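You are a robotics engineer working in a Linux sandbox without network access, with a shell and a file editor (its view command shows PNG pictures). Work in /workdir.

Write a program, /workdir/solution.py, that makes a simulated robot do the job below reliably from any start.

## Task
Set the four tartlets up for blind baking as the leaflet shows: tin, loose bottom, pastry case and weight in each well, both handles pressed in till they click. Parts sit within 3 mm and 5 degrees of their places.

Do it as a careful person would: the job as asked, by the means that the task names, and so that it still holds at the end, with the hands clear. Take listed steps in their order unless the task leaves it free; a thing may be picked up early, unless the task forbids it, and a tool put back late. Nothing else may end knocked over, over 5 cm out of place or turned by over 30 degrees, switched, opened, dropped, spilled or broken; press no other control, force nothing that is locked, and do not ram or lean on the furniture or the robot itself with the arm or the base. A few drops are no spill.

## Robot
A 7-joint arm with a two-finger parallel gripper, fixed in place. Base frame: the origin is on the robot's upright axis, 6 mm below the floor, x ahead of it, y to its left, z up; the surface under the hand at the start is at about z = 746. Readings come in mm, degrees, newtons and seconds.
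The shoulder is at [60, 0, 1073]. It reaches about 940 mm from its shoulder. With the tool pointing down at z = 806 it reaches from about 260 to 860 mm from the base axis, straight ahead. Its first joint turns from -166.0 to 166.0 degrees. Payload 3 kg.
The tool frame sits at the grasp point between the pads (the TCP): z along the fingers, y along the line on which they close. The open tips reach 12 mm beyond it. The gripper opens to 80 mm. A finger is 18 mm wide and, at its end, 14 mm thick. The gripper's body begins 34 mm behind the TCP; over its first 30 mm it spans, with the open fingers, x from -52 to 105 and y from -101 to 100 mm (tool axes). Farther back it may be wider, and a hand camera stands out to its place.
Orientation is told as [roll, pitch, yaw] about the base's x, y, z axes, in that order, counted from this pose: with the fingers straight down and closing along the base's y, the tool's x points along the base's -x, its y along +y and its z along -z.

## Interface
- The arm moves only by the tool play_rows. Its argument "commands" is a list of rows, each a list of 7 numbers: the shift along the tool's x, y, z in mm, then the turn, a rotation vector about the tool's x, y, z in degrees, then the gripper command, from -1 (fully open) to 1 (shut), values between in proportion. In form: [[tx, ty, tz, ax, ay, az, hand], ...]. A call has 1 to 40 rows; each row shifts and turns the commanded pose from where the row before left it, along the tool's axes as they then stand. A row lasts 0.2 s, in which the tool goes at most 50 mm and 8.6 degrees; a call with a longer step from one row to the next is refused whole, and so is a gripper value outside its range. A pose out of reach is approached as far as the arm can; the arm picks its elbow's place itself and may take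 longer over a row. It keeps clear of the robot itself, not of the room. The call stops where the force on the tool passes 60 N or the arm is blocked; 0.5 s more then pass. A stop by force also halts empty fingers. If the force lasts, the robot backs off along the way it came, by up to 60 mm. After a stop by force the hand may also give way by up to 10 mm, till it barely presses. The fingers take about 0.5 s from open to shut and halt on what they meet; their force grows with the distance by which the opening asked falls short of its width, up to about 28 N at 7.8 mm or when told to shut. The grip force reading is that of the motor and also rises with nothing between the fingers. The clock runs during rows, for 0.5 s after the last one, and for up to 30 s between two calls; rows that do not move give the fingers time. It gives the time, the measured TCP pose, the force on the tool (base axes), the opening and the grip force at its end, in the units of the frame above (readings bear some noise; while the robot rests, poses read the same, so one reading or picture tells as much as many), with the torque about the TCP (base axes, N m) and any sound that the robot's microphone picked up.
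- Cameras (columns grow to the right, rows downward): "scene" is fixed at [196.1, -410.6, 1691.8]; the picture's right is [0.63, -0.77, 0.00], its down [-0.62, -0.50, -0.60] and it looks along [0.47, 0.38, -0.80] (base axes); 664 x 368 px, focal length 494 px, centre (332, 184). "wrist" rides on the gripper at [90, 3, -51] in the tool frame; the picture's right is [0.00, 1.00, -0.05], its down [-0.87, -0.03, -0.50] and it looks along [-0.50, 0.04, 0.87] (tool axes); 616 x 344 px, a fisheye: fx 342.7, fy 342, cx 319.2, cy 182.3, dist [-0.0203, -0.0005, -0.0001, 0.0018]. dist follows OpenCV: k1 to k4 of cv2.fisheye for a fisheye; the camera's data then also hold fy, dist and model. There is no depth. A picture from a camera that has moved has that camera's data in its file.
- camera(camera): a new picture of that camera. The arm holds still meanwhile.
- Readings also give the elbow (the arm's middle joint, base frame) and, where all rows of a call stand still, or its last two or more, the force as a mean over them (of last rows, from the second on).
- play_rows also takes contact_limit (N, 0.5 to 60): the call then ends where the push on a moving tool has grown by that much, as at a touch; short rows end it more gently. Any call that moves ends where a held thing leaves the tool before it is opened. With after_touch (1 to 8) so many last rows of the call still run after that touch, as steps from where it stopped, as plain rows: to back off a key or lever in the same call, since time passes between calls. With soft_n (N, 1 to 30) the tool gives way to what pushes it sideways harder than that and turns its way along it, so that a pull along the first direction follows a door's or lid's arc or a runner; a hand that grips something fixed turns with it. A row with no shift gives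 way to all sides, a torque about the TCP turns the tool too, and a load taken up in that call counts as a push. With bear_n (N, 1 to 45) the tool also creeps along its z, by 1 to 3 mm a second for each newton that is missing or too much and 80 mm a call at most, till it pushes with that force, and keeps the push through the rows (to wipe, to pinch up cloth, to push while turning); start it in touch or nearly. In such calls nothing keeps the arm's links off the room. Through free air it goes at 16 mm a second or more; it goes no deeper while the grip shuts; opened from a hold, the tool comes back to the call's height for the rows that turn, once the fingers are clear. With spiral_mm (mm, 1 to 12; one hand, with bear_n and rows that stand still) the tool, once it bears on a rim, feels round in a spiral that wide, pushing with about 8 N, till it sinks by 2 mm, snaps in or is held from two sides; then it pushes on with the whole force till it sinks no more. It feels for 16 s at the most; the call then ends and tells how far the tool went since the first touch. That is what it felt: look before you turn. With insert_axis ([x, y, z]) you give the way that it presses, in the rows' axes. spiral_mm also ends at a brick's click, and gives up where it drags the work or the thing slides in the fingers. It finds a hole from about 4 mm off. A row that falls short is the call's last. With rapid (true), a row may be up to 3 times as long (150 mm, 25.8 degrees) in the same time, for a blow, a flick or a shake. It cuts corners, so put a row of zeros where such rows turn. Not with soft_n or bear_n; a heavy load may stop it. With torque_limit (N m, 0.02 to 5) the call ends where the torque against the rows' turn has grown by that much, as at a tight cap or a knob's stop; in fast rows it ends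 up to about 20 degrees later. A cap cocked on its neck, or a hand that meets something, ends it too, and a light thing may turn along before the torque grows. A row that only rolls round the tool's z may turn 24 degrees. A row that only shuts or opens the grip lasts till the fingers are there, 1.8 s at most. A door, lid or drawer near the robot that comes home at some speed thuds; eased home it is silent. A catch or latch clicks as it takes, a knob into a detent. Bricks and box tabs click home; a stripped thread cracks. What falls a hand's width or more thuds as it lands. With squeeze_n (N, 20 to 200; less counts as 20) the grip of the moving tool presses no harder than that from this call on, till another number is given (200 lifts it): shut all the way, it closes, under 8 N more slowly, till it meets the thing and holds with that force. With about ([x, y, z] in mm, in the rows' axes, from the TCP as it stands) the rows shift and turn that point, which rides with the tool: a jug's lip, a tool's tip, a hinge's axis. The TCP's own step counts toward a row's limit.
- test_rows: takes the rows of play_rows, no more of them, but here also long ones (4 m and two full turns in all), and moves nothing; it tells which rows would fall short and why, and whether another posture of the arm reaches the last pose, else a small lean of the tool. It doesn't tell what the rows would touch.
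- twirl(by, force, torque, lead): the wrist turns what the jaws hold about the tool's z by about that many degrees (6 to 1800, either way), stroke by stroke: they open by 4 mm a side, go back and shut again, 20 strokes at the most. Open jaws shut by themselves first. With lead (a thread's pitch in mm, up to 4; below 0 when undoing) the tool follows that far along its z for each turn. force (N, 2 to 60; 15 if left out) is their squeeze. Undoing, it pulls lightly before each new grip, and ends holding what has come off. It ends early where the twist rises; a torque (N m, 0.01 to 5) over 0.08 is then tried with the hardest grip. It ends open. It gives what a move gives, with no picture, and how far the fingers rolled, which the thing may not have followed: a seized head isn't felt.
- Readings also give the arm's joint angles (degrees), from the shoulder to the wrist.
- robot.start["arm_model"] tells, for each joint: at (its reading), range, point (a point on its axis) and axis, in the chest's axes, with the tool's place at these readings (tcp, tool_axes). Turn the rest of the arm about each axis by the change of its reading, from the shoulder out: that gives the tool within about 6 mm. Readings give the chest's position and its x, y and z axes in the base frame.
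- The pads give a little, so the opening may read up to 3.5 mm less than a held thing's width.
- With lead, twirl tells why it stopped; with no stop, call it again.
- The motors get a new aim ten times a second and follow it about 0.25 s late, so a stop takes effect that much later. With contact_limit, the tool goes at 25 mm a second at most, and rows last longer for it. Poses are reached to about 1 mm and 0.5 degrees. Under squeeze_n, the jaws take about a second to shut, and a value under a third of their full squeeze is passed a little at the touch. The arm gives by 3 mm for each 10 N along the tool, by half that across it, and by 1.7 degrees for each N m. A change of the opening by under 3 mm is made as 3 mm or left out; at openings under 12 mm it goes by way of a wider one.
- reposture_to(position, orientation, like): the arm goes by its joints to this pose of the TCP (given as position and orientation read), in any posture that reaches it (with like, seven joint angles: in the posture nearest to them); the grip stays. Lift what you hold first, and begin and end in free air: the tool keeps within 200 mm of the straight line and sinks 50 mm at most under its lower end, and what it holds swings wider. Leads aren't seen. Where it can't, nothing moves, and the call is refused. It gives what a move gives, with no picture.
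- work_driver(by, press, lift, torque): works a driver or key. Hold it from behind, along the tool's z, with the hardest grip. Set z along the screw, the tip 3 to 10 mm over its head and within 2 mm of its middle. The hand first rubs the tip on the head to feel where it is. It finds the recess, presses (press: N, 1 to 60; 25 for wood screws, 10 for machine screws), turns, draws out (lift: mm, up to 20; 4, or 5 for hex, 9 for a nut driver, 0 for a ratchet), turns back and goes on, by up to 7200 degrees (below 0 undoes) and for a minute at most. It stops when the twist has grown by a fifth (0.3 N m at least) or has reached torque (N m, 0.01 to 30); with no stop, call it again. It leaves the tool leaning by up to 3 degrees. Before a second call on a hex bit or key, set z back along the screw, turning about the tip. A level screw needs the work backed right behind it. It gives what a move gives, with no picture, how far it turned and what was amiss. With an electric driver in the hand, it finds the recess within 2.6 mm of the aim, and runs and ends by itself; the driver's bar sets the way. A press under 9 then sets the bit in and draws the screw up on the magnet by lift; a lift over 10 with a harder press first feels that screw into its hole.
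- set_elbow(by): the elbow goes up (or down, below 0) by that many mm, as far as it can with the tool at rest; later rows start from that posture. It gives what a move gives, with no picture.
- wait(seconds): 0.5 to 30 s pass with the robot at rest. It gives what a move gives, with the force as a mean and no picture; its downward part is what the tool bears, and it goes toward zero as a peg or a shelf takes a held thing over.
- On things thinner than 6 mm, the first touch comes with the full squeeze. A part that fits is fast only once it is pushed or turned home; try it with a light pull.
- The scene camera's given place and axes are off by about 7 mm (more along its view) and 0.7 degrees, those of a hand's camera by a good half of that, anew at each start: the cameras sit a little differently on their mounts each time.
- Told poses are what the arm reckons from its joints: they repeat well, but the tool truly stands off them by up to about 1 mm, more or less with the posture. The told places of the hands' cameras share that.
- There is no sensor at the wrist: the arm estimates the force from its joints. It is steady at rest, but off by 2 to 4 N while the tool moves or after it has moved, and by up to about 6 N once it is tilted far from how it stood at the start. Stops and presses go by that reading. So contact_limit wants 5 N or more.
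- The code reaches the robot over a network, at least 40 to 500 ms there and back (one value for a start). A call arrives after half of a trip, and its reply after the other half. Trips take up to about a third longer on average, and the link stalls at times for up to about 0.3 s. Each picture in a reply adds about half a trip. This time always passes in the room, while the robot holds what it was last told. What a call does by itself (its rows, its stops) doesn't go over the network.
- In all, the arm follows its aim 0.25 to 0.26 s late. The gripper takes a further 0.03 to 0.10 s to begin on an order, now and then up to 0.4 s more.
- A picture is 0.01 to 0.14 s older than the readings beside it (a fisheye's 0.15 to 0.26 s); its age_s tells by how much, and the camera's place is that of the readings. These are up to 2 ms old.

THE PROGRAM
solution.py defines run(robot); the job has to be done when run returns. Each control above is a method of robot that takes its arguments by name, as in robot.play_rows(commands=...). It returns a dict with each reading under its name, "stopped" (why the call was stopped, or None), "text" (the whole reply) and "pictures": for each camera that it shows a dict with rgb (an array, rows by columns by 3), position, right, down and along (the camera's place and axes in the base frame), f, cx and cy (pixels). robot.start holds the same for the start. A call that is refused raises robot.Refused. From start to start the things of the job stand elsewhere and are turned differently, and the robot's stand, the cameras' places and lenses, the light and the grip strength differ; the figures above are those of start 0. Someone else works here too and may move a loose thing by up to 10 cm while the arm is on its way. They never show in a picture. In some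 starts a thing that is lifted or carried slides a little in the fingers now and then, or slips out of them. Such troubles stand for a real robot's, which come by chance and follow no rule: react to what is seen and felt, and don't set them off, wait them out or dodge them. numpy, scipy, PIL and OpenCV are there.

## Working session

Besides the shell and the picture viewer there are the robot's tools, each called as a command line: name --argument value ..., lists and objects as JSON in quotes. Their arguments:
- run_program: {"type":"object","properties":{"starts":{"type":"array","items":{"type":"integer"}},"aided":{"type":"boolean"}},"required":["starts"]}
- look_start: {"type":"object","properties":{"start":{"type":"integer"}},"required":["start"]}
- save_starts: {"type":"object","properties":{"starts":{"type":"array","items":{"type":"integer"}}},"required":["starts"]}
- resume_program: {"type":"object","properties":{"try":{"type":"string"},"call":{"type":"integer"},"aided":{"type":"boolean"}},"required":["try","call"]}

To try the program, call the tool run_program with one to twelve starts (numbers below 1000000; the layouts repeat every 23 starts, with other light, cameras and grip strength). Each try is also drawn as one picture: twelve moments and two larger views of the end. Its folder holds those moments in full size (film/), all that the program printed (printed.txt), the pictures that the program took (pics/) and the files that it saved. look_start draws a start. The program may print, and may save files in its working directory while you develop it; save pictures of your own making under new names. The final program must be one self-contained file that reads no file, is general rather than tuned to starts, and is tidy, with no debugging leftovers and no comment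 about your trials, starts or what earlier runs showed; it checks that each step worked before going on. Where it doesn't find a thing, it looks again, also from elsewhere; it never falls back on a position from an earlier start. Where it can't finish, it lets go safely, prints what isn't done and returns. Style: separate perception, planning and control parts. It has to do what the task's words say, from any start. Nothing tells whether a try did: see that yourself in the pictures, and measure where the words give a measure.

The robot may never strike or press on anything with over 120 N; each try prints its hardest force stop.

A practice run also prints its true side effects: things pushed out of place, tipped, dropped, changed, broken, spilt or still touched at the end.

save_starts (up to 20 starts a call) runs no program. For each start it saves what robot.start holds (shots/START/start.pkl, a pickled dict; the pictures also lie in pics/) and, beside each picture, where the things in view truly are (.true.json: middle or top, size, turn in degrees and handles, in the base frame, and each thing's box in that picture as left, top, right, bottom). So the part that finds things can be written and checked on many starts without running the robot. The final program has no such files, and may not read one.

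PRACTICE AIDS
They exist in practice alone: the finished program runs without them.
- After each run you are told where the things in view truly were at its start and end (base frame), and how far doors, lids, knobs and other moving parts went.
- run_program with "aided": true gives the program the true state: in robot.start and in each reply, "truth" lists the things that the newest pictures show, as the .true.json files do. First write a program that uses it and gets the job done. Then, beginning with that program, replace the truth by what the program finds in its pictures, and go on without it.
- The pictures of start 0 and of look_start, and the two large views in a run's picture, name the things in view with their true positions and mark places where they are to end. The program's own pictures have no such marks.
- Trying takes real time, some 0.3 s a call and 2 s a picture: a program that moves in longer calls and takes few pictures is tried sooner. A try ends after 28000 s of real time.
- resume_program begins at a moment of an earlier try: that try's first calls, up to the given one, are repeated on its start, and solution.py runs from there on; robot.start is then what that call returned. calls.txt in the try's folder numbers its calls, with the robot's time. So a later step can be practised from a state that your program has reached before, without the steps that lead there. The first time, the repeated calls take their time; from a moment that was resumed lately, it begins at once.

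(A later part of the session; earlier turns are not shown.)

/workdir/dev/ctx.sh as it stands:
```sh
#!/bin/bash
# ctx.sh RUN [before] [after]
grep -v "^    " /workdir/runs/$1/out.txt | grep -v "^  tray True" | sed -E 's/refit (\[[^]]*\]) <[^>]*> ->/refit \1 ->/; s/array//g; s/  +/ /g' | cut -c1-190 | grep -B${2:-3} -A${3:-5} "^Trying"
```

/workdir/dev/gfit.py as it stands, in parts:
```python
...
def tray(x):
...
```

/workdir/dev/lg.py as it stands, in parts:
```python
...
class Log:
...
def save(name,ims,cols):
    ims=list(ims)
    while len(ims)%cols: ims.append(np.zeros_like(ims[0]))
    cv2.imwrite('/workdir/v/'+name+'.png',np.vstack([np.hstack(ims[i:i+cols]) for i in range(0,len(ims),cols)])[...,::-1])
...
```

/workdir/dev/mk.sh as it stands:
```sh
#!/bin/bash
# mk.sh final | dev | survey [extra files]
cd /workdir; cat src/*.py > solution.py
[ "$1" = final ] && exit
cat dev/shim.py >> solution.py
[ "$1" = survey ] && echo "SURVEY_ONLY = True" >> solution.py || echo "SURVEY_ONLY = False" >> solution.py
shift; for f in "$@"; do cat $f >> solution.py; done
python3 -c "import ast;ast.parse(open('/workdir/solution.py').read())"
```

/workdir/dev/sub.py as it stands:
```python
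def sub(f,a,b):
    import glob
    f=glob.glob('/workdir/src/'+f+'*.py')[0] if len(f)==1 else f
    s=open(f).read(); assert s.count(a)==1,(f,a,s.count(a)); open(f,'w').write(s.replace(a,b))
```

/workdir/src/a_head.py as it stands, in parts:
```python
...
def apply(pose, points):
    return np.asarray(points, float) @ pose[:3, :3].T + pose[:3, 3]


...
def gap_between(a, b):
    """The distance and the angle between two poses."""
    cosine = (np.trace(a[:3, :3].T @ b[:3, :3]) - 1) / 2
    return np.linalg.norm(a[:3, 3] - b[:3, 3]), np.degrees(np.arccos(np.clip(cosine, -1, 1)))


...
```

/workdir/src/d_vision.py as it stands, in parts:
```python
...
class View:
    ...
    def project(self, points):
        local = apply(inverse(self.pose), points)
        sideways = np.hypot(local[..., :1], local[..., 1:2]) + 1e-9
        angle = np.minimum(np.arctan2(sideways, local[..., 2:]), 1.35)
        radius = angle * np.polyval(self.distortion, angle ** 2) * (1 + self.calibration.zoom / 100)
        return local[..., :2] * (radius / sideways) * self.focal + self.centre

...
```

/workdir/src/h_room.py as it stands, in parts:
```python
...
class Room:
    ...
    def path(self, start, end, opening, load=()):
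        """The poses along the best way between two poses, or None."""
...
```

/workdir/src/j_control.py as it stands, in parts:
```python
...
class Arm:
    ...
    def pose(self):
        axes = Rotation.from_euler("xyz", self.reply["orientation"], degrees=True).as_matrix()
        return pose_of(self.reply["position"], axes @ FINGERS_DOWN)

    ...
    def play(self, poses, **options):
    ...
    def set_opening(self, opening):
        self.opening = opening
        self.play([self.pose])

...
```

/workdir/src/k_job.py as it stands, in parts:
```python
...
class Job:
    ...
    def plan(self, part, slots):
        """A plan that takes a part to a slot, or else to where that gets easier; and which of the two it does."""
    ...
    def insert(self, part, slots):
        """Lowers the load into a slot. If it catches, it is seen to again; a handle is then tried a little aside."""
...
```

```bash
cd /workdir && python3 - <<'EOF'
import sys; sys.path.insert(0,'/workdir/dev')
from sub import sub
sub('j','''        """Closes to one opening after another until something is held; tells whether it is."""
        for opening in openings:
            self.set_opening(opening)
''','''        """Closes to one opening after another until something is held. Jaws that overshoot get time to come back."""
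        for opening in openings:
            self.set_opening(opening)
            if self.width < opening - 1:
                self.play([self.pose] * 3)
''')
EOF
for r in 183 193; do echo "=== $r"; grep -v "pic " runs/025_start$r/out.txt | grep -B12 -A2 "^Trying" | sed -E 's/  +/ /g; s/array//g' | cut -c1-180;  dev/ctx.sh 025_start$r 0 7 | cut -c1-200; done
```

```text
=== 183
 t477 n9 [-160.8 171.3 106.8] lean 27 tw -7 e1.4/0.3 F[-0.3, 0.6, 0.2] w31.3 g0.0 q[11,26,2,113,14,64,19] el5 
 t480 n7 [-206.6 170.9 51.9] lean 10 tw 32 e0.9/0.5 F[0.0, 0.3, 0.7] w31.3 g0.0 q[21,22,0,133,-12,32,7] el1 
 refit [79, 80] <handle [-214.7 182.3 -2.4] tilt 83.3 yaw -145.7 s1.25> -> <handle [-214.6 183. -4.1] tilt 76.8 yaw -146.0 s1.02> 
PART <handle [-214.6 183. -4.1] tilt 76.8 yaw -146.0 s1.02>
 plan PARK cost 20.8 w15.8 o31 pick [-203.4 167.3 6.5] lean 17 tw 31
 t484 n1 [-208.2 175.6 50.6] lean 17 tw 31 e0.8/0.4 F[-0.1, 0.0, 0.6] w31.3 g0.1 
 refit [79, 80, 81] <handle [-214.6 183. -4.1] tilt 76.8 yaw -146.0 s1.02> -> <handle [-214.8 182.9 -4. ] tilt 76.8 yaw -146.2 s0.97> 
 t487 n1 [-207.1 171.1 29.9] lean 17 tw 30 e1.4/0.1 F[-0.2, 0.4, 1.6] w31.3 g0.1 feel 
 t487 n1 [-206.5 172.5 31.1] lean 17 tw 30 e0.6/0.1 F[-0.2, 0.1, 0.3] w31.3 g0.1 feel 
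 t489 n1 [-204.6 167.8 12.3] lean 16 tw 30 e0.9/0.2 F[0.2, -1.0, 1.2] w31.3 g0.0 feel 
 t490 n4 [-203.9 166.7 2.9] lean 16 tw 30 e0.7/0.2 F[-2.3, 1.6, 4.0] w30.9 g0.0 feel 
 t491 n1 [-203.9 166.7 2.9] lean 17 tw 30 e0.0/0.1 F[-2.3, 1.7, 4.0] w30.9 g0.0 
Trying again: the handle wasn't gripped.
 t493 n1 [-207.6 173.5 36.7] lean 17 tw 30 e0.6/0.4 F[-0.8, -0.7, -0.5] w31.3 g0.1 feel 
REVIEW [-214.8 182.9 -4. ] ()
Trying again: the handle wasn't gripped.
REVIEW [-214.8 182.9 -4. ] ()
 refit [82, 84, 83] -> <handle [-215.1 182.9 -3.2] tilt 83.3 yaw -145.6 s1.06> 
PART <handle [ -96.4 -398.8 1.1] tilt 119.1 yaw 172.9 s0.99>
 plan PARK cost 26.7 w5.9 o21 pick [ -61.4 -401.8 9.7] lean 9 tw 83
 refit [85, 86] -> <handle [ -97. -397.7 0.9] tilt 115.6 yaw 173.6 s1.09> 
 STRANGER [86] ['handle'] ['<handle [ -97.1 -398.3 1.2] tilt 114.0 yaw 173.9 s1.16>']
 inhand 87 <handle [-138.8 -1.4 42. ] tilt 89.8 yaw -119.8 s1.32> (([ 0.4, -0.3, -0. ]), ([-0.4, 0. , -0. ])) 
=== 193
 plan direct cost 5.5 w52.0 o67 pick [ 48.5 258.1 19.6] lean 0 tw -16
 t420 n27 [ 48.3 258.1 63.5] lean 0 tw -16 e1.1/0.3 F[0.0, -0.4, 0.7] w66.8 g0.1 q[17,46,-7,84,7,49,28] el19 
 refit [57] <square case [ 48.5 258.1 3.5] tilt 0.0 yaw 73.7 s1.08> -> <square case [ 48.6 257.7 3.5] tilt 0.0 yaw 74.0 s1.39> 
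 t423 n1 [ 49. 257.4 44.7] lean 0 tw -16 e0.5/0.3 F[0.3, -1.0, 1.5] w66.8 g0.1 feel 
 t425 n1 [ 48.4 258.2 19.2] lean 0 tw -16 e0.6/0.3 F[0.6, 0.2, 1.0] w66.8 g0.1 feel 
 t427 n1 [ 48.5 258.2 19.7] lean 0 tw -16 e0.5/0.5 F[1.6, 0.1, 2.2] w49.1 g1.7 
 t428 n4 [ 48.1 258. 59. ] lean 0 tw -16 e0.5/0.1 F[0.9, -0.7, 0.6] w49.1 g1.1 
 t431 n12 [ 43.8 119.4 78.7] lean 0 tw -9 e160.1/8.4 F[1.6, 0.4, 0.8] w48.8 g0.1 q[7,40,-8,95,8,45,9] el22 STOP row 6: the held thing left the tool; the commande 
 t432 n1 [ 43.8 119.6 78.7] lean 0 tw -9 e0.2/0.0 F[1.7, 0.3, 0.7] w48.8 g0.1 
 t433 n1 [ 43.8 119.6 78.7] lean 0 tw -9 e0.0/0.0 F[1.7, 0.3, 0.8] w48.8 g0.0 
 t434 n1 [ 43.8 119.6 78.7] lean 0 tw -9 e0.0/0.0 F[1.7, 0.4, 0.7] w48.8 g0.1 
 t435 n1 [ 43.8 119.6 78.7] lean 0 tw -9 e0.0/0.0 F[1.6, 0.4, 0.7] w48.8 g0.0 
Trying again: the arm was stopped on its way.
 t436 n1 [ 43.8 119.6 78.7] lean 0 tw -9 e0.0/0.0 F[1.7, 0.3, 0.8] w48.8 g0.1 
 t438 n1 [ 43.8 119.6 78.7] lean 0 tw -9 e0.0/0.0 F[1.7, 0.4, 0.8] w48.8 g0.0 
Trying again: the arm was stopped on its way.
REVIEW [ 44. 119.6 62.6] ()
 FIND [61, 62, 63] ['square case'] ['<square case [ 46.1 171.6 3.6] tilt 0.0 yaw -12.0 s1.10>']
PART <square case [ 46.1 171.6 3.6] tilt 0.0 yaw -12.0 s1.10>
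 plan direct cost 4.3 w52.0 o67 pick [ 46.1 171.6 19.7] lean 0 tw -12
 refit [64] -> <square case [ 46.1 171.7 3.6] tilt 0.0 yaw -11.6 s1.39> 
 inhand 65 <square case [ 39. -38.8 43.1] tilt 0.5 yaw -0.8 s1.26> (([-0.8, 0.2, 0. ]), ([-0.4, -0. , 0.3])) 
 refit [66] -> <square case [ 38.6 -39.8 13.9] tilt 0.0 yaw 0.4 s1.41> 
```

```bash
cd /workdir && python3 - <<'EOF'
import sys; sys.path.insert(0,'/workdir/dev')
from sub import sub
sub('k','''arrived = gap_between(arm.pose, plan.pick)[0] < 3.5''','''arrived = arm.pose[2, 3] < plan.pick[2, 3] + 3.3''')
EOF
cat runs/01[67]_*/out.txt runs/02[245]_*/out.txt | grep "^Trying" | sed -E 's/(round|square) //' | sort | uniq -c | sort -rn; for f in runs/017_*/out.txt runs/02[245]_*/out.txt; do grep -v "^    " $f | grep -A4 -E "^Trying.*(stopped on|(tin|bottom|weight|handle) slipped|(bottom|weight|handle) isn)" | grep -m3 FIND | sed -E 's/  +/ /g; s/FIND \[[^]]*\] \[[^]]*\]//; s/ERR.*//' | sed "s|^|$(echo $f | cut -d/ -f2)|" | cut -c1-110; done
```

```text
     19 Trying again: the case slipped out.
     16 Trying again: there is no room to take the bottom.
     16 Trying again: the hand fell short of a pose.
     15 Trying again: there is no room to take the tin.
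     11 Trying again: the weight isn't where it was.
     11 Trying again: the case isn't where it was.
     10 Trying again: the arm was stopped on its way.
      8 Trying again: the tin isn't where it was.
      7 Trying again: there is no room to take the case.
      6 Trying again: the case is out of reach.
      4 Trying again: there is no room to put the handle down.
      2 Trying again: there is no room to put the tin down.
      2 Trying again: the tin wasn't gripped.
      2 Trying again: the case wasn't gripped.
      1 Trying again: there is no room to take the handle.
      1 Trying again: there is no room to put the bottom down.
      1 Trying again: the weight slipped out.
      1 Trying again: the tin slipped out.
      1 Trying again: the handle wasn't gripped.
      1 Trying again: the handle slipped out.
      1 Trying again: the handle has shifted in the fingers.
017_start155  ['<handle [-172.8 225.8 1.5] tilt 90.0 yaw 82.2 s1.00>']
017_start158  ['<round weight [ -56.9 -218.2 11.3] tilt 0.0 yaw 12.6 s0.96>
022_start162  ['<handle [-239.6 -194. -10.7] tilt 90.0 yaw 97.1 s0.95>']
022_start165  ['<square bottom [ 20.5 274.1 -5.8] tilt 0.0 yaw -12.2 s1.04>
022_start165  ['<handle [-153.6 -264.5 1.6] tilt 90.0 yaw -164.7 s1.10>']
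022_start165  ['<handle [-142.8 -10.4 1.4] tilt 90.0 yaw 60.0 s1.02>']
024_start178  ['<round weight [-114. -324.7 11.3] tilt 0.0 yaw -13.0 s1.06>
024_start179  ['<round tin [ -8.4 -121.8 9.3] tilt 0.0 yaw -4.5 s0.62>
024_start179  ['<round tin [ -8.1 -123.9 8.1] tilt 14.0 yaw -4.6 s1.12>
024_start182  ['<square bottom [ 39.4 -37.4 4. ] tilt 1.4 yaw 3.8 s1.03>
025_start193  ['<square case [ 46.1 171.6 3.6] tilt 0.0 yaw -12.0 s1.10>']
```

```bash
cd /workdir && dev/mk.sh dev
```

```text
(no output)
```

run_program --starts '[194,195,197,198,199,200,201,202,203,204,205,219]' --aided false

```text
start 194: the program ran to its end; ended at 810 s after 543 calls; force stops 0; side effects: none; picture: runs/026_start194/film.png
truly, at the start (base frame, mm): round tartlet tin middle [870.0, 289.0, 763.0], turned 88.0 degrees; round tin bottom middle [742.0, 271.0, 766.0], turned 105.0 degrees; round pastry case middle [771.0, -253.0, 763.0], turned 117.0 degrees; round pie weight middle [737.0, -428.0, 771.0], turned 142.0 degrees; square tartlet tin middle [856.0, 134.0, 763.0], turned 112.0 degrees; square tin bottom middle [736.0, 180.0, 766.0], turned -113.0 degrees; square pastry case middle [708.0, 119.0, 763.0], turned -9.0 degrees; square pie weight middle [689.0, -355.0, 771.0], turned -51.0 degrees; square tartlet tin middle [641.0, -242.0, 763.0], turned 155.0 degrees; square tin bottom middle [640.0, 186.0, 766.0], turned -116.0 degrees; square pastry case middle [787.0, -476.0, 763.0], turned -9.0 degrees; square pie weight middle [491.0, -119.0, 759.0], turned 99.0 degrees; round tartlet tin middle [777.0, -339.0, 763.0], turned 166.0 degrees; round tin bottom middle [634.0, 101.0, 766.0], turned -102.0 degrees; round pastry case middle [822.0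, 69.0, 763.0], turned 62.0 degrees; round pie weight middle [576.0, -2.0, 771.0], turned 153.0 degrees
truly, at the end (base frame, mm): round tartlet tin middle [757.0, -49.0, 770.0], turned 158.0 degrees; round pastry case middle [672.0, -118.0, 774.0], turned 111.0 degrees; round pie weight middle [757.0, -47.0, 784.0], turned 136.0 degrees; square tartlet tin middle [679.0, -41.0, 770.0], turned -6.0 degrees; square pastry case middle [678.0, -41.0, 774.0], turned -6.0 degrees; square pie weight middle [751.0, -126.0, 784.0], turned -5.0 degrees; square tartlet tin middle [750.0, -126.0, 770.0], turned 175.0 degrees; square pastry case middle [751.0, -126.0, 774.0], turned 85.0 degrees; square pie weight middle [677.0, -41.0, 784.0], turned 85.0 degrees; round tartlet tin middle [672.0, -119.0, 770.0], turned 145.0 degrees; round pastry case middle [757.0, -48.0, 774.0], turned 57.0 degrees; round pie weight middle [672.0, -118.0, 784.0], turned 159.0 degrees; rack handle middle [705.0, -183.0, 788.0], turned -96.0 degrees; rack handle middle [725.0, 16.0, 788.0], turned 85.0 degrees; tartlet rack middle [715.0, -84.0, 763.0], turned -95.0 degrees; tartlet board middle [683.0, -80.0, 753.0], turned -97.0 degrees
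110 pics cpu 59 ["round weight isn't where it was."] Done.

start 195: the program ran to its end; ended at 635 s after 481 calls; force stops 0; side effects: none; picture: runs/026_start195/film.png
truly, at the start (base frame, mm): round tartlet tin middle [699.0, -266.0, 770.0], turned -85.0 degrees; round tin bottom middle [597.0, 97.0, 773.0], turned 84.0 degrees; round pastry case middle [664.0, 89.0, 771.0], turned -130.0 degrees; round pie weight middle [530.0, -353.0, 778.0], turned 161.0 degrees; square tartlet tin middle [760.0, 63.0, 770.0], turned 32.0 degrees; square tin bottom middle [727.0, 254.0, 773.0], turned 99.0 degrees; square pastry case middle [685.0, -357.0, 771.0], turned 100.0 degrees; square pie weight middle [550.0, -496.0, 773.0], turned -64.0 degrees; square tartlet tin middle [790.0, 226.0, 770.0], turned 159.0 degrees; square tin bottom middle [701.0, 159.0, 773.0], turned -78.0 degrees; square pastry case middle [616.0, -383.0, 771.0], turned 2.0 degrees; square pie weight middle [469.0, -181.0, 778.0], turned 46.0 degrees; round tartlet tin middle [796.0, 132.0, 770.0], turned -150.0 degrees; round tin bottom middle [617.0, 183.0, 773.0], turned -90.0 degrees; round pastry case middle [623.0, -250.0, 771.0], turned 127.0 degrees; round pie weight middle [412.0, -466.0, 772.0], turned -150.0 degrees
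truly, at the end (base frame, mm): round tartlet tin middle [619.0, -126.0, 777.0], turned -68.0 degrees; round pastry case middle [711.0, -66.0, 781.0], turned -128.0 degrees; round pie weight middle [620.0, -127.0, 792.0], turned 163.0 degrees; square tartlet tin middle [636.0, -50.0, 777.0], turned 78.0 degrees; square pastry case middle [695.0, -143.0, 781.0], turned 78.0 degrees; square pie weight middle [695.0, -143.0, 792.0], turned -102.0 degrees; square tartlet tin middle [695.0, -143.0, 777.0], turned 167.0 degrees; square pastry case middle [635.0, -50.0, 781.0], turned -12.0 degrees; square pie weight middle [636.0, -51.0, 792.0], turned 78.0 degrees; round tartlet tin middle [713.0, -67.0, 777.0], turned -146.0 degrees; round pastry case middle [619.0, -126.0, 781.0], turned 130.0 degrees; round pie weight middle [712.0, -67.0, 792.0], turned -68.0 degrees; rack handle middle [645.0, -194.0, 795.0], turned -102.0 degrees; rack handle middle [687.0, 1.0, 795.0], turned 78.0 degrees; tartlet rack middle [666.0, -96.0, 770.0], turned -102.0 degrees; tartlet board middle [631.0, -89.0, 760.0], turned -102.0 degrees
99 pics cpu 56 [] Done.

start 197: the program ran to its end; ended at 787 s after 438 calls; force stops 0; side effects: none; picture: runs/026_start197/film.png
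truly, at the start (base frame, mm): round tartlet tin middle [761.0, 107.0, 758.0], turned -163.0 degrees; round tin bottom middle [581.0, 208.0, 762.0], turned 122.0 degrees; round pastry case middle [675.0, -219.0, 759.0], turned 91.0 degrees; round pie weight middle [522.0, -168.0, 767.0], turned -56.0 degrees; square tartlet tin middle [767.0, 212.0, 758.0], turned -90.0 degrees; square tin bottom middle [578.0, 120.0, 762.0], turned 89.0 degrees; square pastry case middle [648.0, 127.0, 759.0], turned -33.0 degrees; square pie weight middle [710.0, -364.0, 767.0], turned 125.0 degrees; square tartlet tin middle [755.0, -222.0, 758.0], turned 29.0 degrees; square tin bottom middle [672.0, 211.0, 762.0], turned -74.0 degrees; square pastry case middle [794.0, -439.0, 759.0], turned 105.0 degrees; square pie weight middle [702.0, -273.0, 767.0], turned 35.0 degrees; round tartlet tin middle [632.0, -383.0, 758.0], turned -141.0 degrees; round tin bottom middle [674.0, 305.0, 762.0], turned 123.0 degrees; round pastry case middle [767.0, 326.0, 759.0], turned -116.0 degrees; round pie weight middle [554.0, -354.0, 767.0], turned -104.0 degrees
truly, at the end (base frame, mm): round tartlet tin middle [730.0, -11.0, 765.0], turned -179.0 degrees; round tin bottom middle [581.0, 208.0, 762.0], turned 122.0 degrees; round pastry case middle [675.0, -219.0, 759.0], turned 91.0 degrees; round pie weight middle [522.0, -168.0, 767.0], turned -56.0 degrees; square tartlet tin middle [653.0, -11.0, 765.0], turned -90.0 degrees; square tin bottom middle [653.0, -11.0, 759.0], turned 90.0 degrees; square pastry case middle [648.0, 127.0, 759.0], turned -33.0 degrees; square pie weight middle [710.0, -363.0, 767.0], turned 125.0 degrees; square tartlet tin middle [729.0, -87.0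, 765.0], turned 1.0 degrees; square tin bottom middle [733.0, -91.0, 763.0], turned -90.0 degrees; square pastry case middle [794.0, -439.0, 759.0], turned 105.0 degrees; square pie weight middle [702.0, -273.0, 767.0], turned 35.0 degrees; round tartlet tin middle [653.0, -89.0, 765.0], turned -157.0 degrees; round tin bottom middle [674.0, 305.0, 762.0], turned 123.0 degrees; round pastry case middle [767.0, 326.0, 759.0], turned -116.0 degrees; round pie weight middle [554.0, -354.0, 767.0], turned -104.0 degrees
101 pics cpu 48 [] Not done: round bottom not in place; round bottom not in place; round case not in place; round case not in place; round weight not in place; round weight not in place; square bottom not in place; squa

start 198: the program ran to its end; ended at 662 s after 504 calls; force stops 0; side effects: none; picture: runs/026_start198/film.png
truly, at the start (base frame, mm): round tartlet tin middle [822.0, -150.0, 752.0], turned -133.0 degrees; round tin bottom middle [628.0, 330.0, 755.0], turned -87.0 degrees; round pastry case middle [805.0, -278.0, 753.0], turned -169.0 degrees; round pie weight middle [593.0, -156.0, 760.0], turned -99.0 degrees; square tartlet tin middle [838.0, -364.0, 752.0], turned -41.0 degrees; square tin bottom middle [566.0, 139.0, 755.0], turned 97.0 degrees; square pastry case middle [730.0, -184.0, 753.0], turned 114.0 degrees; square pie weight middle [718.0, -379.0, 760.0], turned 41.0 degrees; square tartlet tin middle [771.0, 395.0, 748.0], turned -93.0 degrees; square tin bottom middle [647.0, 245.0, 755.0], turned -71.0 degrees; square pastry case middle [728.0, 165.0, 753.0], turned -5.0 degrees; square pie weight middle [712.0, -291.0, 760.0], turned -74.0 degrees; round tartlet tin middle [634.0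, 168.0, 752.0], turned -14.0 degrees; round tin bottom middle [554.0, 222.0, 755.0], turned 87.0 degrees; round pastry case middle [746.0, 244.0, 753.0], turned -33.0 degrees; round pie weight middle [503.0, -116.0, 748.0], turned -128.0 degrees
truly, at the end (base frame, mm): round tartlet tin middle [675.0, -56.0, 759.0], turned -151.0 degrees; round pastry case middle [674.0, -57.0, 763.0], turned -174.0 degrees; round pie weight middle [675.0, -57.0, 774.0], turned -105.0 degrees; square tartlet tin middle [660.0, 20.0, 759.0], turned -80.0 degrees; square pastry case middle [750.0, -44.0, 763.0], turned 100.0 degrees; square pie weight middle [660.0, 20.0, 774.0], turned 10.0 degrees; square tartlet tin middle [751.0, -44.0, 759.0], turned -170.0 degrees; square pastry case middle [660.0, 20.0, 763.0], turned 11.0 degrees; square pie weight middle [750.0, -43.0, 774.0], turned -80.0 degrees; round tartlet tin middle [738.0, 32.0, 759.0], turned -19.0 degrees; round pastry case middle [737.0, 33.0, 763.0], turned -37.0 degrees; round pie weight middle [737.0, 33.0, 774.0], turned -132.0 degrees; rack handle middle [688.0, 87.0, 777.0], turned 100.0 degrees; rack handle middle [723.0, -110.0, 777.0], turned -80.0 degrees; tartlet rack middle [705.0, -12.0, 752.0], turned -80.0 degrees; tartlet board middle [671.0, -18.0, 742.0], turned -80.0 degrees
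105 pics cpu 56 ["round tin isn't where it was."] Done.

start 199: the program ran to its end; ended at 699 s after 522 calls; force stops 0; side effects: none; picture: runs/026_start199/film.png
truly, at the start (base frame, mm): round tartlet tin middle [741.0, -330.0, 754.0], turned -155.0 degrees; round tin bottom middle [741.0, 191.0, 757.0], turned 89.0 degrees; round pastry case middle [733.0, -430.0, 754.0], turned -154.0 degrees; round pie weight middle [629.0, -520.0, 762.0], turned 138.0 degrees; square tartlet tin middle [877.0, 84.0, 750.0], turned -125.0 degrees; square tin bottom middle [727.0, 107.0, 757.0], turned -79.0 degrees; square pastry case middle [777.0, -13.0, 754.0], turned 81.0 degrees; square pie weight middle [666.0, -430.0, 762.0], turned 129.0 degrees; square tartlet tin middle [826.0, 220.0, 754.0], turned 155.0 degrees; square tin bottom middle [612.0, 39.0, 757.0], turned 90.0 degrees; square pastry case middle [655.0, -332.0, 754.0], turned 51.0 degrees; square pie weight middle [484.0, -505.0, 762.0], turned 166.0 degrees; round tartlet tin middle [695.0, -541.0, 754.0], turned -67.0 degrees; round tin bottom middle [630.0, 127.0, 757.0], turned 89.0 degrees; round pastry case middle [705.0, 9.0, 754.0], turned 148.0 degrees; round pie weight middle [526.0, -246.0, 762.0], turned 152.0 degrees
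truly, at the end (base frame, mm): round tartlet tin middle [643.0, -186.0, 761.0], turned 163.0 degrees; round pastry case middle [643.0, -186.0, 765.0], turned -106.0 degrees; round pie weight middle [736.0, -124.0, 775.0], turned 142.0 degrees; square tartlet tin middle [658.0, -108.0, 761.0], turned -11.0 degrees; square pastry case middle [658.0, -108.0, 765.0], turned 79.0 degrees; square pie weight middle [720.0, -202.0, 775.0], turned 168.0 degrees; square tartlet tin middle [719.0, -201.0, 761.0], turned 169.0 degrees; square pastry case middle [719.0, -200.0, 765.0], turned 78.0 degrees; square pie weight middle [658.0, -108.0, 775.0], turned 168.0 degrees; round tartlet tin middle [735.0, -124.0, 761.0], turned -138.0 degrees; round pastry case middle [735.0, -124.0, 765.0], turned 158.0 degrees; round pie weight middle [642.0, -185.0, 775.0], turned 156.0 degrees; rack handle middle [709.0, -57.0, 779.0], turned 79.0 degrees; rack handle middle [669.0, -253.0, 779.0], turned -101.0 degrees; tartlet rack middle [689.0, -155.0, 754.0], turned -101.0 degrees; tartlet board middle [654.0, -148.0, 744.0], turned -101.0 degrees
105 pics cpu 65 ['round case slipped out.'] Done.

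start 200: the program ran to its end; ended at 748 s after 477 calls; force stops 0; side effects: none; picture: runs/026_start200/film.png
truly, at the start (base frame, mm): round tartlet tin middle [656.0, -114.0, 756.0], turned -90.0 degrees; round tin bottom middle [619.0, 348.0, 759.0], turned 101.0 degrees; round pastry case middle [724.0, -112.0, 757.0], turned 53.0 degrees; round pie weight middle [600.0, -182.0, 764.0], turned 83.0 degrees; square tartlet tin middle [784.0, 254.0, 756.0], turned 125.0 degrees; square tin bottom middle [726.0, 425.0, 759.0], turned -82.0 degrees; square pastry case middle [731.0, -206.0, 757.0], turned -18.0 degrees; square pie weight middle [662.0, -290.0, 764.0], turned -54.0 degrees; square tartlet tin middle [691.0, 241.0, 756.0], turned 6.0 degrees; square tin bottom middle [713.0, 338.0, 759.0], turned 58.0 degrees; square pastry case middle [762.0, -304.0, 757.0], turned 107.0 degrees; square pie weight middle [515.0, 5.0, 764.0], turned -21.0 degrees; round tartlet tin middle [785.0, 329.0, 756.0], turned 73.0 degrees; round tin bottom middle [616.0, 260.0, 759.0], turned -109.0 degrees; round pastry case middle [839.0, 424.0, 757.0], turned -56.0 degrees; round pie weight middle [446.0, -313.0, 757.0], turned 30.0 degrees
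truly, at the end (base frame, mm): round tartlet tin middle [653.0, 44.0, 763.0], turned -97.0 degrees; round pastry case middle [652.0, 44.0, 767.0], turned 60.0 degrees; round pie weight middle [652.0, 43.0, 778.0], turned 76.0 degrees; square tartlet tin middle [730.0, 33.0, 763.0], turned 172.0 degrees; square pastry case middle [729.0, 33.0, 767.0], turned -8.0 degrees; square pie weight middle [729.0, 34.0, 778.0], turned -97.0 degrees; square tartlet tin middle [663.0, 121.0, 763.0], turned -8.0 degrees; square pastry case middle [662.0, 121.0, 767.0], turned 82.0 degrees; square pie weight middle [662.0, 122.0, 778.0], turned -7.0 degrees; round tartlet tin middle [740.0, 111.0, 763.0], turned 81.0 degrees; round pastry case middle [739.0, 111.0, 767.0], turned -154.0 degrees; round pie weight middle [741.0, 112.0, 778.0], turned 36.0 degrees; rack handle middle [683.0, -22.0, 781.0], turned -98.0 degrees; rack handle middle [710.0, 176.0, 781.0], turned 83.0 degrees; tartlet rack middle [696.0, 77.0, 756.0], turned -98.0 degrees; tartlet board middle [661.0, 82.0, 746.0], turned -98.0 degrees
99 pics cpu 85 [] Done.

start 201: the program ran to its end; ended at 894 s after 530 calls; force stops 0; side effects: none; picture: runs/026_start201/film.png
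truly, at the start (base frame, mm): round tartlet tin middle [720.0, 284.0, 770.0], turned -148.0 degrees; round tin bottom middle [562.0, 239.0, 773.0], turned 133.0 degrees; round pastry case middle [831.0, -64.0, 771.0], turned 100.0 degrees; round pie weight middle [812.0, -236.0, 779.0], turned 145.0 degrees; square tartlet tin middle [851.0, -140.0, 770.0], turned -175.0 degrees; square tin bottom middle [638.0, 340.0, 773.0], turned 134.0 degrees; square pastry case middle [731.0, -98.0, 771.0], turned 49.0 degrees; square pie weight middle [734.0, -239.0, 779.0], turned -166.0 degrees; square tartlet tin middle [708.0, 511.0, 767.0], turned 148.0 degrees; square tin bottom middle [621.0, 428.0, 773.0], turned 96.0 degrees; square pastry case middle [890.0, -261.0, 771.0], turned 16.0 degrees; square pie weight middle [584.0, -157.0, 779.0], turned 138.0 degrees; round tartlet tin middle [735.0, 390.0, 770.0], turned 103.0 degrees; round tin bottom middle [546.0, 328.0, 773.0], turned 94.0 degrees; round pastry case middle [640.0, 263.0, 771.0], turned -59.0 degrees; round pie weight middle [667.0, -252.0, 779.0], turned 158.0 degrees
truly, at the end (base frame, mm): round tartlet tin middle [739.0, 137.0, 777.0], turned -150.0 degrees; round pastry case middle [679.0, 45.0, 781.0], turned 97.0 degrees; round pie weight middle [680.0, 46.0, 792.0], turned 142.0 degrees; square tartlet tin middle [755.0, 61.0, 777.0], turned -168.0 degrees; square pastry case middle [754.0, 61.0, 781.0], turned 12.0 degrees; square pie weight middle [663.0, 121.0, 792.0], turned -168.0 degrees; square tartlet tin middle [662.0, 121.0, 777.0], turned -168.0 degrees; square pastry case middle [662.0, 121.0, 781.0], turned -168.0 degrees; square pie weight middle [756.0, 61.0, 792.0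], turned 103.0 degrees; round tartlet tin middle [680.0, 45.0, 777.0], turned 100.0 degrees; round pastry case middle [739.0, 137.0, 781.0], turned -63.0 degrees; round pie weight middle [739.0, 137.0, 792.0], turned 154.0 degrees; rack handle middle [730.0, -7.0, 796.0], turned -78.0 degrees; rack handle middle [688.0, 189.0, 796.0], turned 102.0 degrees; tartlet rack middle [709.0, 91.0, 770.0], turned -78.0 degrees; tartlet board middle [675.0, 83.0, 761.0], turned -78.0 degrees
108 pics cpu 58 ["square tin isn't where it was."] Done.

start 202: the program ran to its end; ended at 919 s after 673 calls; force stops 0; side effects: none; picture: runs/026_start202/film.png
truly, at the start (base frame, mm): round tartlet tin middle [707.0, -159.0, 768.0], turned -151.0 degrees; round tin bottom middle [644.0, 349.0, 771.0], turned -91.0 degrees; round pastry case middle [579.0, 378.0, 769.0], turned -106.0 degrees; round pie weight middle [665.0, -328.0, 776.0], turned -81.0 degrees; square tartlet tin middle [782.0, 277.0, 768.0], turned 75.0 degrees; square tin bottom middle [570.0, 164.0, 771.0], turned 100.0 degrees; square pastry case middle [847.0, -243.0, 764.0], turned 89.0 degrees; square pie weight middle [658.0, -387.0, 776.0], turned -117.0 degrees; square tartlet tin middle [777.0, -178.0, 768.0], turned -110.0 degrees; square tin bottom middle [657.0, 255.0, 771.0], turned 119.0 degrees; square pastry case middle [736.0, 168.0, 769.0], turned -11.0 degrees; square pie weight middle [517.0, -198.0, 776.0], turned -73.0 degrees; round tartlet tin middle [659.0, 167.0, 768.0], turned -86.0 degrees; round tin bottom middle [562.0, 255.0, 771.0], turned -89.0 degrees; round pastry case middle [753.0, -359.0, 769.0], turned -179.0 degrees; round pie weight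 middle [503.0, -1.0, 776.0], turned -9.0 degrees
truly, at the end (base frame, mm): round tartlet tin middle [653.0, -45.0, 775.0], turned -146.0 degrees; round pastry case middle [727.0, 39.0, 779.0], turned -103.0 degrees; round pie weight middle [726.0, 40.0, 790.0], turned -76.0 degrees; square tartlet tin middle [648.0, 33.0, 775.0], turned 94.0 degrees; square pastry case middle [731.0, -39.0, 779.0], turned -175.0 degrees; square pie weight middle [732.0, -38.0, 790.0], turned -176.0 degrees; square tartlet tin middle [732.0, -38.0, 775.0], turned -85.0 degrees; square pastry case middle [647.0, 33.0, 779.0], turned 5.0 degrees; square pie weight middle [648.0, 33.0, 790.0], turned -85.0 degrees; round tartlet tin middle [726.0, 38.0, 775.0], turned -69.0 degrees; round pastry case middle [654.0, -44.0, 779.0], turned -174.0 degrees; round pie weight middle [654.0, -45.0, 790.0], turned -3.0 degrees; rack handle middle [682.0, 97.0, 793.0], turned 94.0 degrees; rack handle middle [697.0, -102.0, 793.0], turned -86.0 degrees; tartlet rack middle [689.0, -3.0, 768.0], turned -85.0 degrees; tartlet board middle [654.0, -5.0, 758.0], turned -86.0 degrees
142 pics cpu 140 ['arm was stopped on its way.', "square bottom wasn't gripped.", "square case wasn't gripped.", 'round weight slipped out.'] Done.

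start 203: the program ran to its end; ended at 606 s after 464 calls; force stops 0; side effects: none; picture: runs/026_start203/film.png
truly, at the start (base frame, mm): round tartlet tin middle [809.0, 157.0, 760.0], turned 95.0 degrees; round tin bottom middle [716.0, 143.0, 764.0], turned 91.0 degrees; round pastry case middle [773.0, -291.0, 761.0], turned -155.0 degrees; round pie weight middle [533.0, -349.0, 769.0], turned 160.0 degrees; square tartlet tin middle [786.0, 60.0, 760.0], turned -174.0 degrees; square tin bottom middle [720.0, 242.0, 764.0], turned 92.0 degrees; square pastry case middle [772.0, -393.0, 761.0], turned -153.0 degrees; square pie weight middle [650.0, -425.0, 769.0], turned 23.0 degrees; square tartlet tin middle [835.0, 275.0, 760.0], turned 109.0 degrees; square tin bottom middle [622.0, 59.0, 764.0], turned -109.0 degrees; square pastry case middle [711.0, 47.0, 761.0], turned 178.0 degrees; square pie weight middle [702.0, -377.0, 769.0], turned 120.0 degrees; round tartlet tin middle [787.0, -471.0, 760.0], turned 175.0 degrees; round tin bottom middle [619.0, 150.0, 764.0], turned -90.0 degrees; round pastry case middle [664.0, -294.0, 761.0], turned -123.0 degrees; round pie weight middle [571.0, -40.0, 769.0], turned 144.0 degrees
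truly, at the end (base frame, mm): round tartlet tin middle [762.0, -78.0, 767.0], turned 92.0 degrees; round pastry case middle [681.0, -154.0, 772.0], turned -158.0 degrees; round pie weight middle [763.0, -78.0, 782.0], turned 157.0 degrees; square tartlet tin middle [685.0, -76.0, 767.0], turned 177.0 degrees; square pastry case middle [759.0, -157.0, 772.0], turned 179.0 degrees; square pie weight middle [684.0, -76.0, 782.0], turned -2.0 degrees; square tartlet tin middle [759.0, -156.0, 767.0], turned 87.0 degrees; square pastry case middle [684.0, -75.0, 772.0], turned 179.0 degrees; square pie weight middle [760.0, -155.0, 782.0], turned 88.0 degrees; round tartlet tin middle [681.0, -153.0, 767.0], turned 68.0 degrees; round pastry case middle [762.0, -79.0, 772.0], turned -129.0 degrees; round pie weight middle [681.0, -153.0, 782.0], turned 140.0 degrees; rack handle middle [718.0, -215.0, 786.0], turned -92.0 degrees; rack handle middle [725.0, -15.0, 786.0], turned 88.0 degrees; tartlet board middle [686.0, -114.0, 751.0], turned -92.0 degrees; tartlet rack middle [722.0, -115.0, 760.0], turned -92.0 degrees
93 pics cpu 52 [] Done.

start 204: the program ran to its end; ended at 794 s after 509 calls; force stops 0; side effects: none; picture: runs/026_start204/film.png
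truly, at the start (base frame, mm): round tartlet tin middle [707.0, -250.0, 759.0], turned -41.0 degrees; round tin bottom middle [736.0, 302.0, 763.0], turned -91.0 degrees; round pastry case middle [825.0, 281.0, 760.0], turned -176.0 degrees; round pie weight middle [602.0, -327.0, 768.0], turned 180.0 degrees; square tartlet tin middle [809.0, 196.0, 759.0], turned -59.0 degrees; square tin bottom middle [716.0, 205.0, 763.0], turned 48.0 degrees; square pastry case middle [710.0, -325.0, 760.0], turned -107.0 degrees; square pie weight middle [579.0, -418.0, 768.0], turned -158.0 degrees; square tartlet tin middle [778.0, 101.0, 759.0], turned 126.0 degrees; square tin bottom middle [606.0, 137.0, 763.0], turned -97.0 degrees; square pastry case middle [664.0, -391.0, 760.0], turned -152.0 degrees; square pie weight middle [460.0, -162.0, 768.0], turned 127.0 degrees; round tartlet tin middle [710.0, 138.0, 759.0], turned -19.0 degrees; round tin bottom middle [628.0, 227.0, 763.0], turned 90.0 degrees; round pastry case middle [632.0, -208.0, 760.0], turned 49.0 degrees; round pie weight middle [404.0, -227.0, 756.0], turned -3.0 degrees
truly, at the end (base frame, mm): round tartlet tin middle [629.0, -80.0, 766.0], turned -68.0 degrees; round pastry case middle [722.0, -20.0, 770.0], turned -159.0 degrees; round pie weight middle [628.0, -80.0, 781.0], turned -179.0 degrees; square tartlet tin middle [706.0, -96.0, 766.0], turned -12.0 degrees; square pastry case middle [705.0, -96.0, 770.0], turned -102.0 degrees; square pie weight middle [645.0, -3.0, 781.0], turned 167.0 degrees; square tartlet tin middle [646.0, -2.0, 766.0], turned 167.0 degrees; square pastry case middle [646.0, -3.0, 770.0], turned -103.0 degrees; square pie weight middle [705.0, -96.0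, 781.0], turned 77.0 degrees; round tartlet tin middle [722.0, -20.0, 766.0], turned -18.0 degrees; round pastry case middle [628.0, -80.0, 770.0], turned 50.0 degrees; round pie weight middle [722.0, -20.0, 781.0], turned -77.0 degrees; rack handle middle [654.0, -147.0, 785.0], turned -103.0 degrees; rack handle middle [697.0, 48.0, 785.0], turned 77.0 degrees; tartlet board middle [641.0, -42.0, 750.0], turned -103.0 degrees; tartlet rack middle [675.0, -50.0, 759.0], turned -103.0 degrees
106 pics cpu 72 ["square tin isn't where it was."] Done.

start 205: the program ran to its end; ended at 692 s after 503 calls; force stops 0; side effects: none; picture: runs/026_start205/film.png
truly, at the start (base frame, mm): round tartlet tin middle [738.0, 250.0, 768.0], turned -22.0 degrees; round tin bottom middle [581.0, 250.0, 772.0], turned 115.0 degrees; round pastry case middle [768.0, 353.0, 769.0], turned -170.0 degrees; round pie weight middle [552.0, -183.0, 777.0], turned 137.0 degrees; square tartlet tin middle [801.0, -279.0, 768.0], turned -20.0 degrees; square tin bottom middle [574.0, 330.0, 772.0], turned 59.0 degrees; square pastry case middle [788.0, -196.0, 769.0], turned 148.0 degrees; square pie weight middle [682.0, -185.0, 777.0], turned 101.0 degrees; square tartlet tin middle [798.0, -84.0, 768.0], turned 55.0 degrees; square tin bottom middle [663.0, 341.0, 772.0], turned -102.0 degrees; square pastry case middle [662.0, 247.0, 769.0], turned 104.0 degrees; square pie weight middle [664.0, -306.0, 777.0], turned 123.0 degrees; round tartlet tin middle [800.0, 435.0, 768.0], turned -153.0 degrees; round tin bottom middle [667.0, 431.0, 772.0], turned 93.0 degrees; round pastry case middle [716.0, -118.0, 769.0], turned -93.0 degrees; round pie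 weight middle [473.0, 108.0, 765.0], turned 46.0 degrees
truly, at the end (base frame, mm): round tartlet tin middle [737.0, 121.0, 775.0], turned -19.0 degrees; round pastry case middle [735.0, 120.0, 780.0], turned -169.0 degrees; round pie weight middle [736.0, 121.0, 790.0], turned 140.0 degrees; square tartlet tin middle [657.0, 117.0, 775.0], turned 3.0 degrees; square pastry case middle [658.0, 116.0, 780.0], turned -178.0 degrees; square pie weight middle [740.0, 42.0, 790.0], turned 92.0 degrees; square tartlet tin middle [740.0, 43.0, 775.0], turned -87.0 degrees; square pastry case middle [740.0, 43.0, 780.0], turned 93.0 degrees; square pie weight middle [658.0, 117.0, 790.0], turned 92.0 degrees; round tartlet tin middle [662.0, 39.0, 775.0], turned -32.0 degrees; round pastry case middle [661.0, 39.0, 780.0], turned -91.0 degrees; round pie weight middle [662.0, 39.0, 790.0], turned 47.0 degrees; rack handle middle [704.0, -20.0, 794.0], turned -87.0 degrees; rack handle middle [694.0, 180.0, 794.0], turned 93.0 degrees; tartlet board middle [664.0, 78.0, 759.0], turned -87.0 degrees; tartlet rack middle [699.0, 80.0, 768.0], turned -87.0 degrees
104 pics cpu 57 ['e is no room to put the handle down.'] Done.

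start 219: the program ran to its end; ended at 722 s after 494 calls; force stops 0; side effects: none; picture: runs/026_start219/film.png
truly, at the start (base frame, mm): round tartlet tin middle [662.0, 95.0, 757.0], turned 9.0 degrees; round tin bottom middle [671.0, 200.0, 760.0], turned 90.0 degrees; round pastry case middle [784.0, -239.0, 758.0], turned 129.0 degrees; round pie weight middle [769.0, -438.0, 766.0], turned -127.0 degrees; square tartlet tin middle [772.0, 317.0, 757.0], turned 134.0 degrees; square tin bottom middle [591.0, 106.0, 760.0], turned -103.0 degrees; square pastry case middle [873.0, -305.0, 755.0], turned -43.0 degrees; square pie weight middle [658.0, -456.0, 766.0], turned 151.0 degrees; square tartlet tin middle [837.0, -375.0, 757.0], turned -25.0 degrees; square tin bottom middle [580.0, 188.0, 760.0], turned -63.0 degrees; square pastry case middle [781.0, 139.0, 758.0], turned -111.0 degrees; square pie weight middle [576.0, -154.0, 766.0], turned 137.0 degrees; round tartlet tin middle [804.0, 207.0, 757.0], turned -64.0 degrees; round tin bottom middle [663.0, 292.0, 760.0], turned -111.0 degrees; round pastry case middle [683.0, -220.0, 758.0], turned 53.0 degrees; round pie weight middle [501.0, -152.0, 754.0], turned 176.0 degrees
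truly, at the end (base frame, mm): round tartlet tin middle [751.0, -16.0, 764.0], turned 14.0 degrees; round pastry case middle [751.0, -16.0, 768.0], turned 136.0 degrees; round pie weight middle [751.0, -16.0, 779.0], turned -137.0 degrees; square tartlet tin middle [759.0, -94.0, 764.0], turned 95.0 degrees; square tin bottom middle [671.0, -23.0, 757.0], turned -86.0 degrees; square pastry case middle [758.0, -94.0, 768.0], turned 95.0 degrees; square pie weight middle [758.0, -95.0, 779.0], turned -174.0 degrees; square tartlet tin middle [672.0, -23.0, 764.0], turned -85.0 degrees; square pastry case middle [673.0, -23.0, 768.0], turned -85.0 degrees; square pie weight middle [673.0, -23.0, 779.0], turned 96.0 degrees; round tartlet tin middle [681.0, -101.0, 764.0], turned -28.0 degrees; round pastry case middle [680.0, -102.0, 768.0], turned 59.0 degrees; round pie weight middle [681.0, -101.0, 779.0], turned -179.0 degrees; rack handle middle [725.0, -158.0, 783.0], turned -85.0 degrees; rack handle middle [706.0, 41.0, 783.0], turned 95.0 degrees; tartlet rack middle [716.0, -59.0, 757.0], turned -85.0 degrees
98 pics cpu 54 [] Done.
```

```bash
cd /workdir; f=runs/026_start197/out.txt; n=$(grep -n -m1 TAMP $f | cut -d: -f1); sed -n "$((n-32)),$((n+14))p" $f | sed -E 's/  +/ /g; s/array//g; s/ q\[[^]]*\] el[0-9]+//' | grep -v "^ pic" | cut -c1-170; grep TAMP $f | cut -c1-100; grep -v "^    " $f | grep -m4 -A3 "PART <square tin" | sed -E 's/  +/ /g; s/array//g; s/refit (\[[^]]*\]) <[^>]*> ->/refit \1 ->/' | cut -c1-150;  grep -m8 "^  tray" $f
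```

```text
 refit [44] <square bottom [-39. 38.7 3.1] tilt 0.0 yaw 0.1 s1.00> -> <square bottom [-38.4 38.9 3.1] tilt 0.0 yaw 0.2 s1.07> 
PART <square bottom [-20.1 261. 6.1] tilt 0.0 yaw 16.1 s1.13>
 plan direct cost 4.6 w41.0 o56 pick [-20.1 261. 14.1] lean 0 tw 16
 t307 n8 [-18.6 261. 60. ] lean 0 tw 16 e1.7/0.6 F[-1.0, 0.5, 0.8] w56.3 g0.0 
 refit [45] <square bottom [-20.1 261. 6.1] tilt 0.0 yaw 16.1 s1.13> -> <square bottom [-19.9 260.6 6.1] tilt 0.0 yaw 15.8 s1.01> 
 t311 n1 [-19.9 260.2 38.7] lean 0 tw 16 e0.6/0.4 F[1.0, 2.1, 1.7] w56.3 g0.0 feel 
 t313 n1 [-19.3 260.8 13.6] lean 0 tw 16 e0.8/0.4 F[0.4, 1.2, 2.0] w56.3 g0.1 feel 
 t314 n1 [-19.4 260.8 13.8] lean 0 tw 16 e0.2/0.0 F[0.4, 0.8, 2.0] w39.2 g60.7 
 t316 n3 [-20.1 260.8 41.5] lean 0 tw 16 e0.8/0.0 F[0.1, 0.7, 1.0] w39.2 g60.6 
 t320 n11 [ 39.1 -38.2 50.2] lean 0 tw -0 e1.2/0.1 F[0.6, 1.0, 0.0] w39.2 g60.8 
 inhand 46 <square bottom [ 39.4 -38.7 43.2] tilt 0.3 yaw 0.4 s1.00> (([-0. , 0. , 0.2]), ([-0.2, -0. , -0.4])) 
 tray True [0. 0.] -0.0
 t323 n1 [ 40. -38.8 48.8] lean 1 tw -1 e0.4/0.3 F[-0.5, 0.7, 2.4] w39.2 g61.1 feel 
 t325 n7 [ 39.3 -39.1 32.9] lean 1 tw -1 e0.4/0.3 F[0.7, 0.4, 1.7] w39.2 g60.9 feel 
 t327 n1 [ 38.9 -39.6 32.7] lean 0 tw -1 e0.7/0.6 F[-0.5, 1.0, 2.4] w46.3 g0.0 
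 t328 n1 [ 38.9 -39.5 32.7] lean 0 tw -1 e0.1/0.0 F[-0.4, 1.0, 2.5] w31.3 g0.2 
 t329 n1 [ 39. -39.5 32.7] lean 0 tw -1 e0.1/0.0 F[-0.4, 0.8, 2.6] w46.3 g0.0 
 t331 n2 [ 38.5 -38.9 76.7] lean 1 tw -1 e1.2/0.1 F[-0.9, 0.3, 0.4] w46.3 g0.0 
 refit [47] <square bottom [ 39. -39. 3.1] tilt 0.0 yaw -0.0 s1.01> -> <square bottom [ 44.3 -42.9 4.2] tilt 10.4 yaw 0.8 s0.97> 
REVIEW [ 44.3 -42.9 4.2] ()
 t336 n12 [ 35.1 -34.7 108.4] lean 11 tw 89 e0.6/0.7 F[-0.3, 1.1, 1.8] w46.3 g0.0 
 t342 n8 [ 36.4 -12.7 107. ] lean 19 tw 35 e1.2/0.6 F[0.0, 0.8, 0.5] w46.3 g0.1 
 t348 n13 [ 67.9 -38.4 105.7] lean 16 tw -51 e0.4/0.4 F[-1.7, 1.0, 1.0] w46.3 g0.1 
 tray True [ 0. -0.2] 0.1
 refit [48, 50, 49] <square bottom [ 44.3 -43.1 4.2] tilt 10.4 yaw 0.9 s0.97> -> <square bottom [ 42.4 -42.9 7.3] tilt 14.7 yaw 0.7 s1.12> 
 refit [50, 49, 48] <square tin [ 39.1 -39.1 9.7] tilt 0.0 yaw -0.2 s1.45> -> <square tin [ 38.8 -39.2 9.7] tilt 0.0 yaw -0.3 s1.44> 
TAMP <square bottom [ 42.4 -42.9 7.3] tilt 14.7 yaw 0.7 s1.12>
 t352 n3 [ 39.3 -38.4 61.7] lean 0 tw -60 e0.8/0.1 F[0.1, 1.1, 1.9] w0.0 g41.6 
 t354 n1 [ 39.5 -40.1 37. ] lean 0 tw -60 e1.0/0.2 F[0.0, 1.2, 1.5] w0.0 g41.3 feel 
 t357 n10 [ 39.1 -39.5 21.1] lean 0 tw -60 e8.3/0.2 F[0.5, -0.4, 2.0] w0.0 g41.5 feel STOP row 10: the force on the tool changed by as much 
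 t358 n4 [ 39.4 -39.4 21. ] lean 0 tw -60 e8.2/0.3 F[0.1, -0.1, 1.2] w0.0 g42.1 feel STOP row 4: the force on the tool changed by as much a 
 t360 n1 [ 37.7 -37.5 21. ] lean 0 tw -60 e2.0/0.5 F[0.3, -0.7, 4.0] w0.0 g41.6 
 t361 n2 [ 36.1 -37.6 68.2] lean 0 tw -60 e3.2/0.3 F[-0.3, 0.6, 0.8] w0.0 g41.2 
REVIEW [ 42.4 -42.9 7.3] ()
 t366 n20 [ 35.1 -34.9 108.5] lean 11 tw 89 e1.7/0.7 F[-1.6, 2.2, 0.3] w0.0 g41.3 
 t371 n8 [ 34. -12. 106.3] lean 19 tw 35 e0.4/0.3 F[-1.0, 1.5, -0.3] w0.0 g42.0 
 t377 n13 [ 65.7 -38. 106.6] lean 16 tw -51 e0.8/0.1 F[-0.3, 0.9, 1.0] w0.0 g41.3 
 tray True [ 0. -0.2] 0.0
TAMP <square bottom [ 42.4 -42.9   7.3] tilt 14.7 yaw 0.7 s1.12>
TAMP <square bottom [ 41.3 -41.1   7.1] tilt 14.8 yaw 1.1 s1.11>
TAMP <square bottom [ 41.2 -41.3   6.7] tilt 14.8 yaw 1.2 s1.14>
TAMP <square bottom [ 41.3 -41.4   7.1] tilt 14.8 yaw 1.5 s1.12>
TAMP <square bottom [ 41.4 -41.2   7.1] tilt 14.8 yaw 1.8 s1.13>
TAMP <square bottom [ 41.3 -40.7   7.3] tilt 14.8 yaw 2.6 s1.11>
TAMP <square bottom [ 41.2 -41.4   7.2] tilt 14.9 yaw 1.0 s1.13>
TAMP <square bottom [ 41.2 -41.2   6.7] tilt 14.9 yaw 1.3 s1.13>
TAMP <square bottom [ 41.4 -41.3   6.8] tilt 14.8 yaw 1.9 s1.12>
TAMP <square bottom [ 41.4 -40.8   7.5] tilt 14.8 yaw 2.8 s1.07>
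TAMP <square bottom [ 41.2 -41.2   7.1] tilt 14.7 yaw 1.3 s1.11>
TAMP <square bottom [ 41.4 -41.1   7. ] tilt 14.8 yaw 1.9 s1.10>
TAMP <square bottom [ 41.3 -41.2   7.2] tilt 14.9 yaw 1.7 s1.11>
PART <square tin [ 64.3 -171.6 2.8] tilt 0.0 yaw 29.5 s1.11>
 plan direct cost 1.6 w58.0 o73 pick [ 64.3 -171.6 15.6] lean 0 tw 30
 refit [30] -> <square tin [ 64.4 -171.8 2.9] tilt 0.0 yaw 29.5 s1.15> 
 inhand 31 <square tin [ 39.6 -38.9 43.1] tilt 0.4 yaw 0.0 s1.39> (([ 0.1, 0.3, -0.4]), ([-0.2, 0. , -0.3])) 
--
PART <square tin [ 74.7 262.2 2.6] tilt 0.0 yaw 0.1 s1.09>
 plan direct cost 2.5 w58.0 o73 pick [ 74.8 262.2 15.5] lean 0 tw 0
 refit [33] -> <square tin [ 74.7 261.7 2.7] tilt 0.0 yaw 0.1 s1.00> 
 inhand 34 <square tin [-38.1 39.8 42.1] tilt 0.4 yaw 0.5 s1.48> (([ 0.1, 0.3, -0.5]), ([-0.4, 0. , -0.3])) 
  tray True [ 0.2 -0.1] -0.0
  tray True [ 0.5 -0.4] -0.0
  tray True [-0.2 -0.1] 0.0
  tray True [ 0.4 -0.2] -0.0
  tray True [ 0.  -0.3] 0.1
  tray True [0. 0.] -0.0
  tray True [ 0.  -0.2] 0.1
  tray True [ 0.  -0.2] 0.0
```

```bash
cd /workdir && dev/mk.sh final; cat > dev/t55.py <<'EOF'
from lg import *
L=Log('026_start197'); c=apply(L.tray.board,[39,-39,8]); ims=[]
for i in (47,48,49,50,51,52,53,L.n-1):
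    v=L.v(i); p=v.project(c[None])[0]; M=np.float32([[2,0,160-2*p[0]],[0,2,160-2*p[1]]]); ims.append(cv2.warpAffine(v.rgb,M,(320,320),flags=cv2.INTER_CUBIC))
save('a',ims,4)
EOF
cd dev && OMP_NUM_THREADS=1 python3 t55.py; grep -l TAMP ../runs/0[12]*/out.txt; grep -c TAMP ../runs/024_start182/out.txt
```

```text
../runs/013_start115/out.txt
../runs/013_start131/out.txt
../runs/016_start131/out.txt
../runs/016_start140/out.txt
../runs/016_start144/out.txt
../runs/024_start182/out.txt
../runs/026_start197/out.txt
1
```

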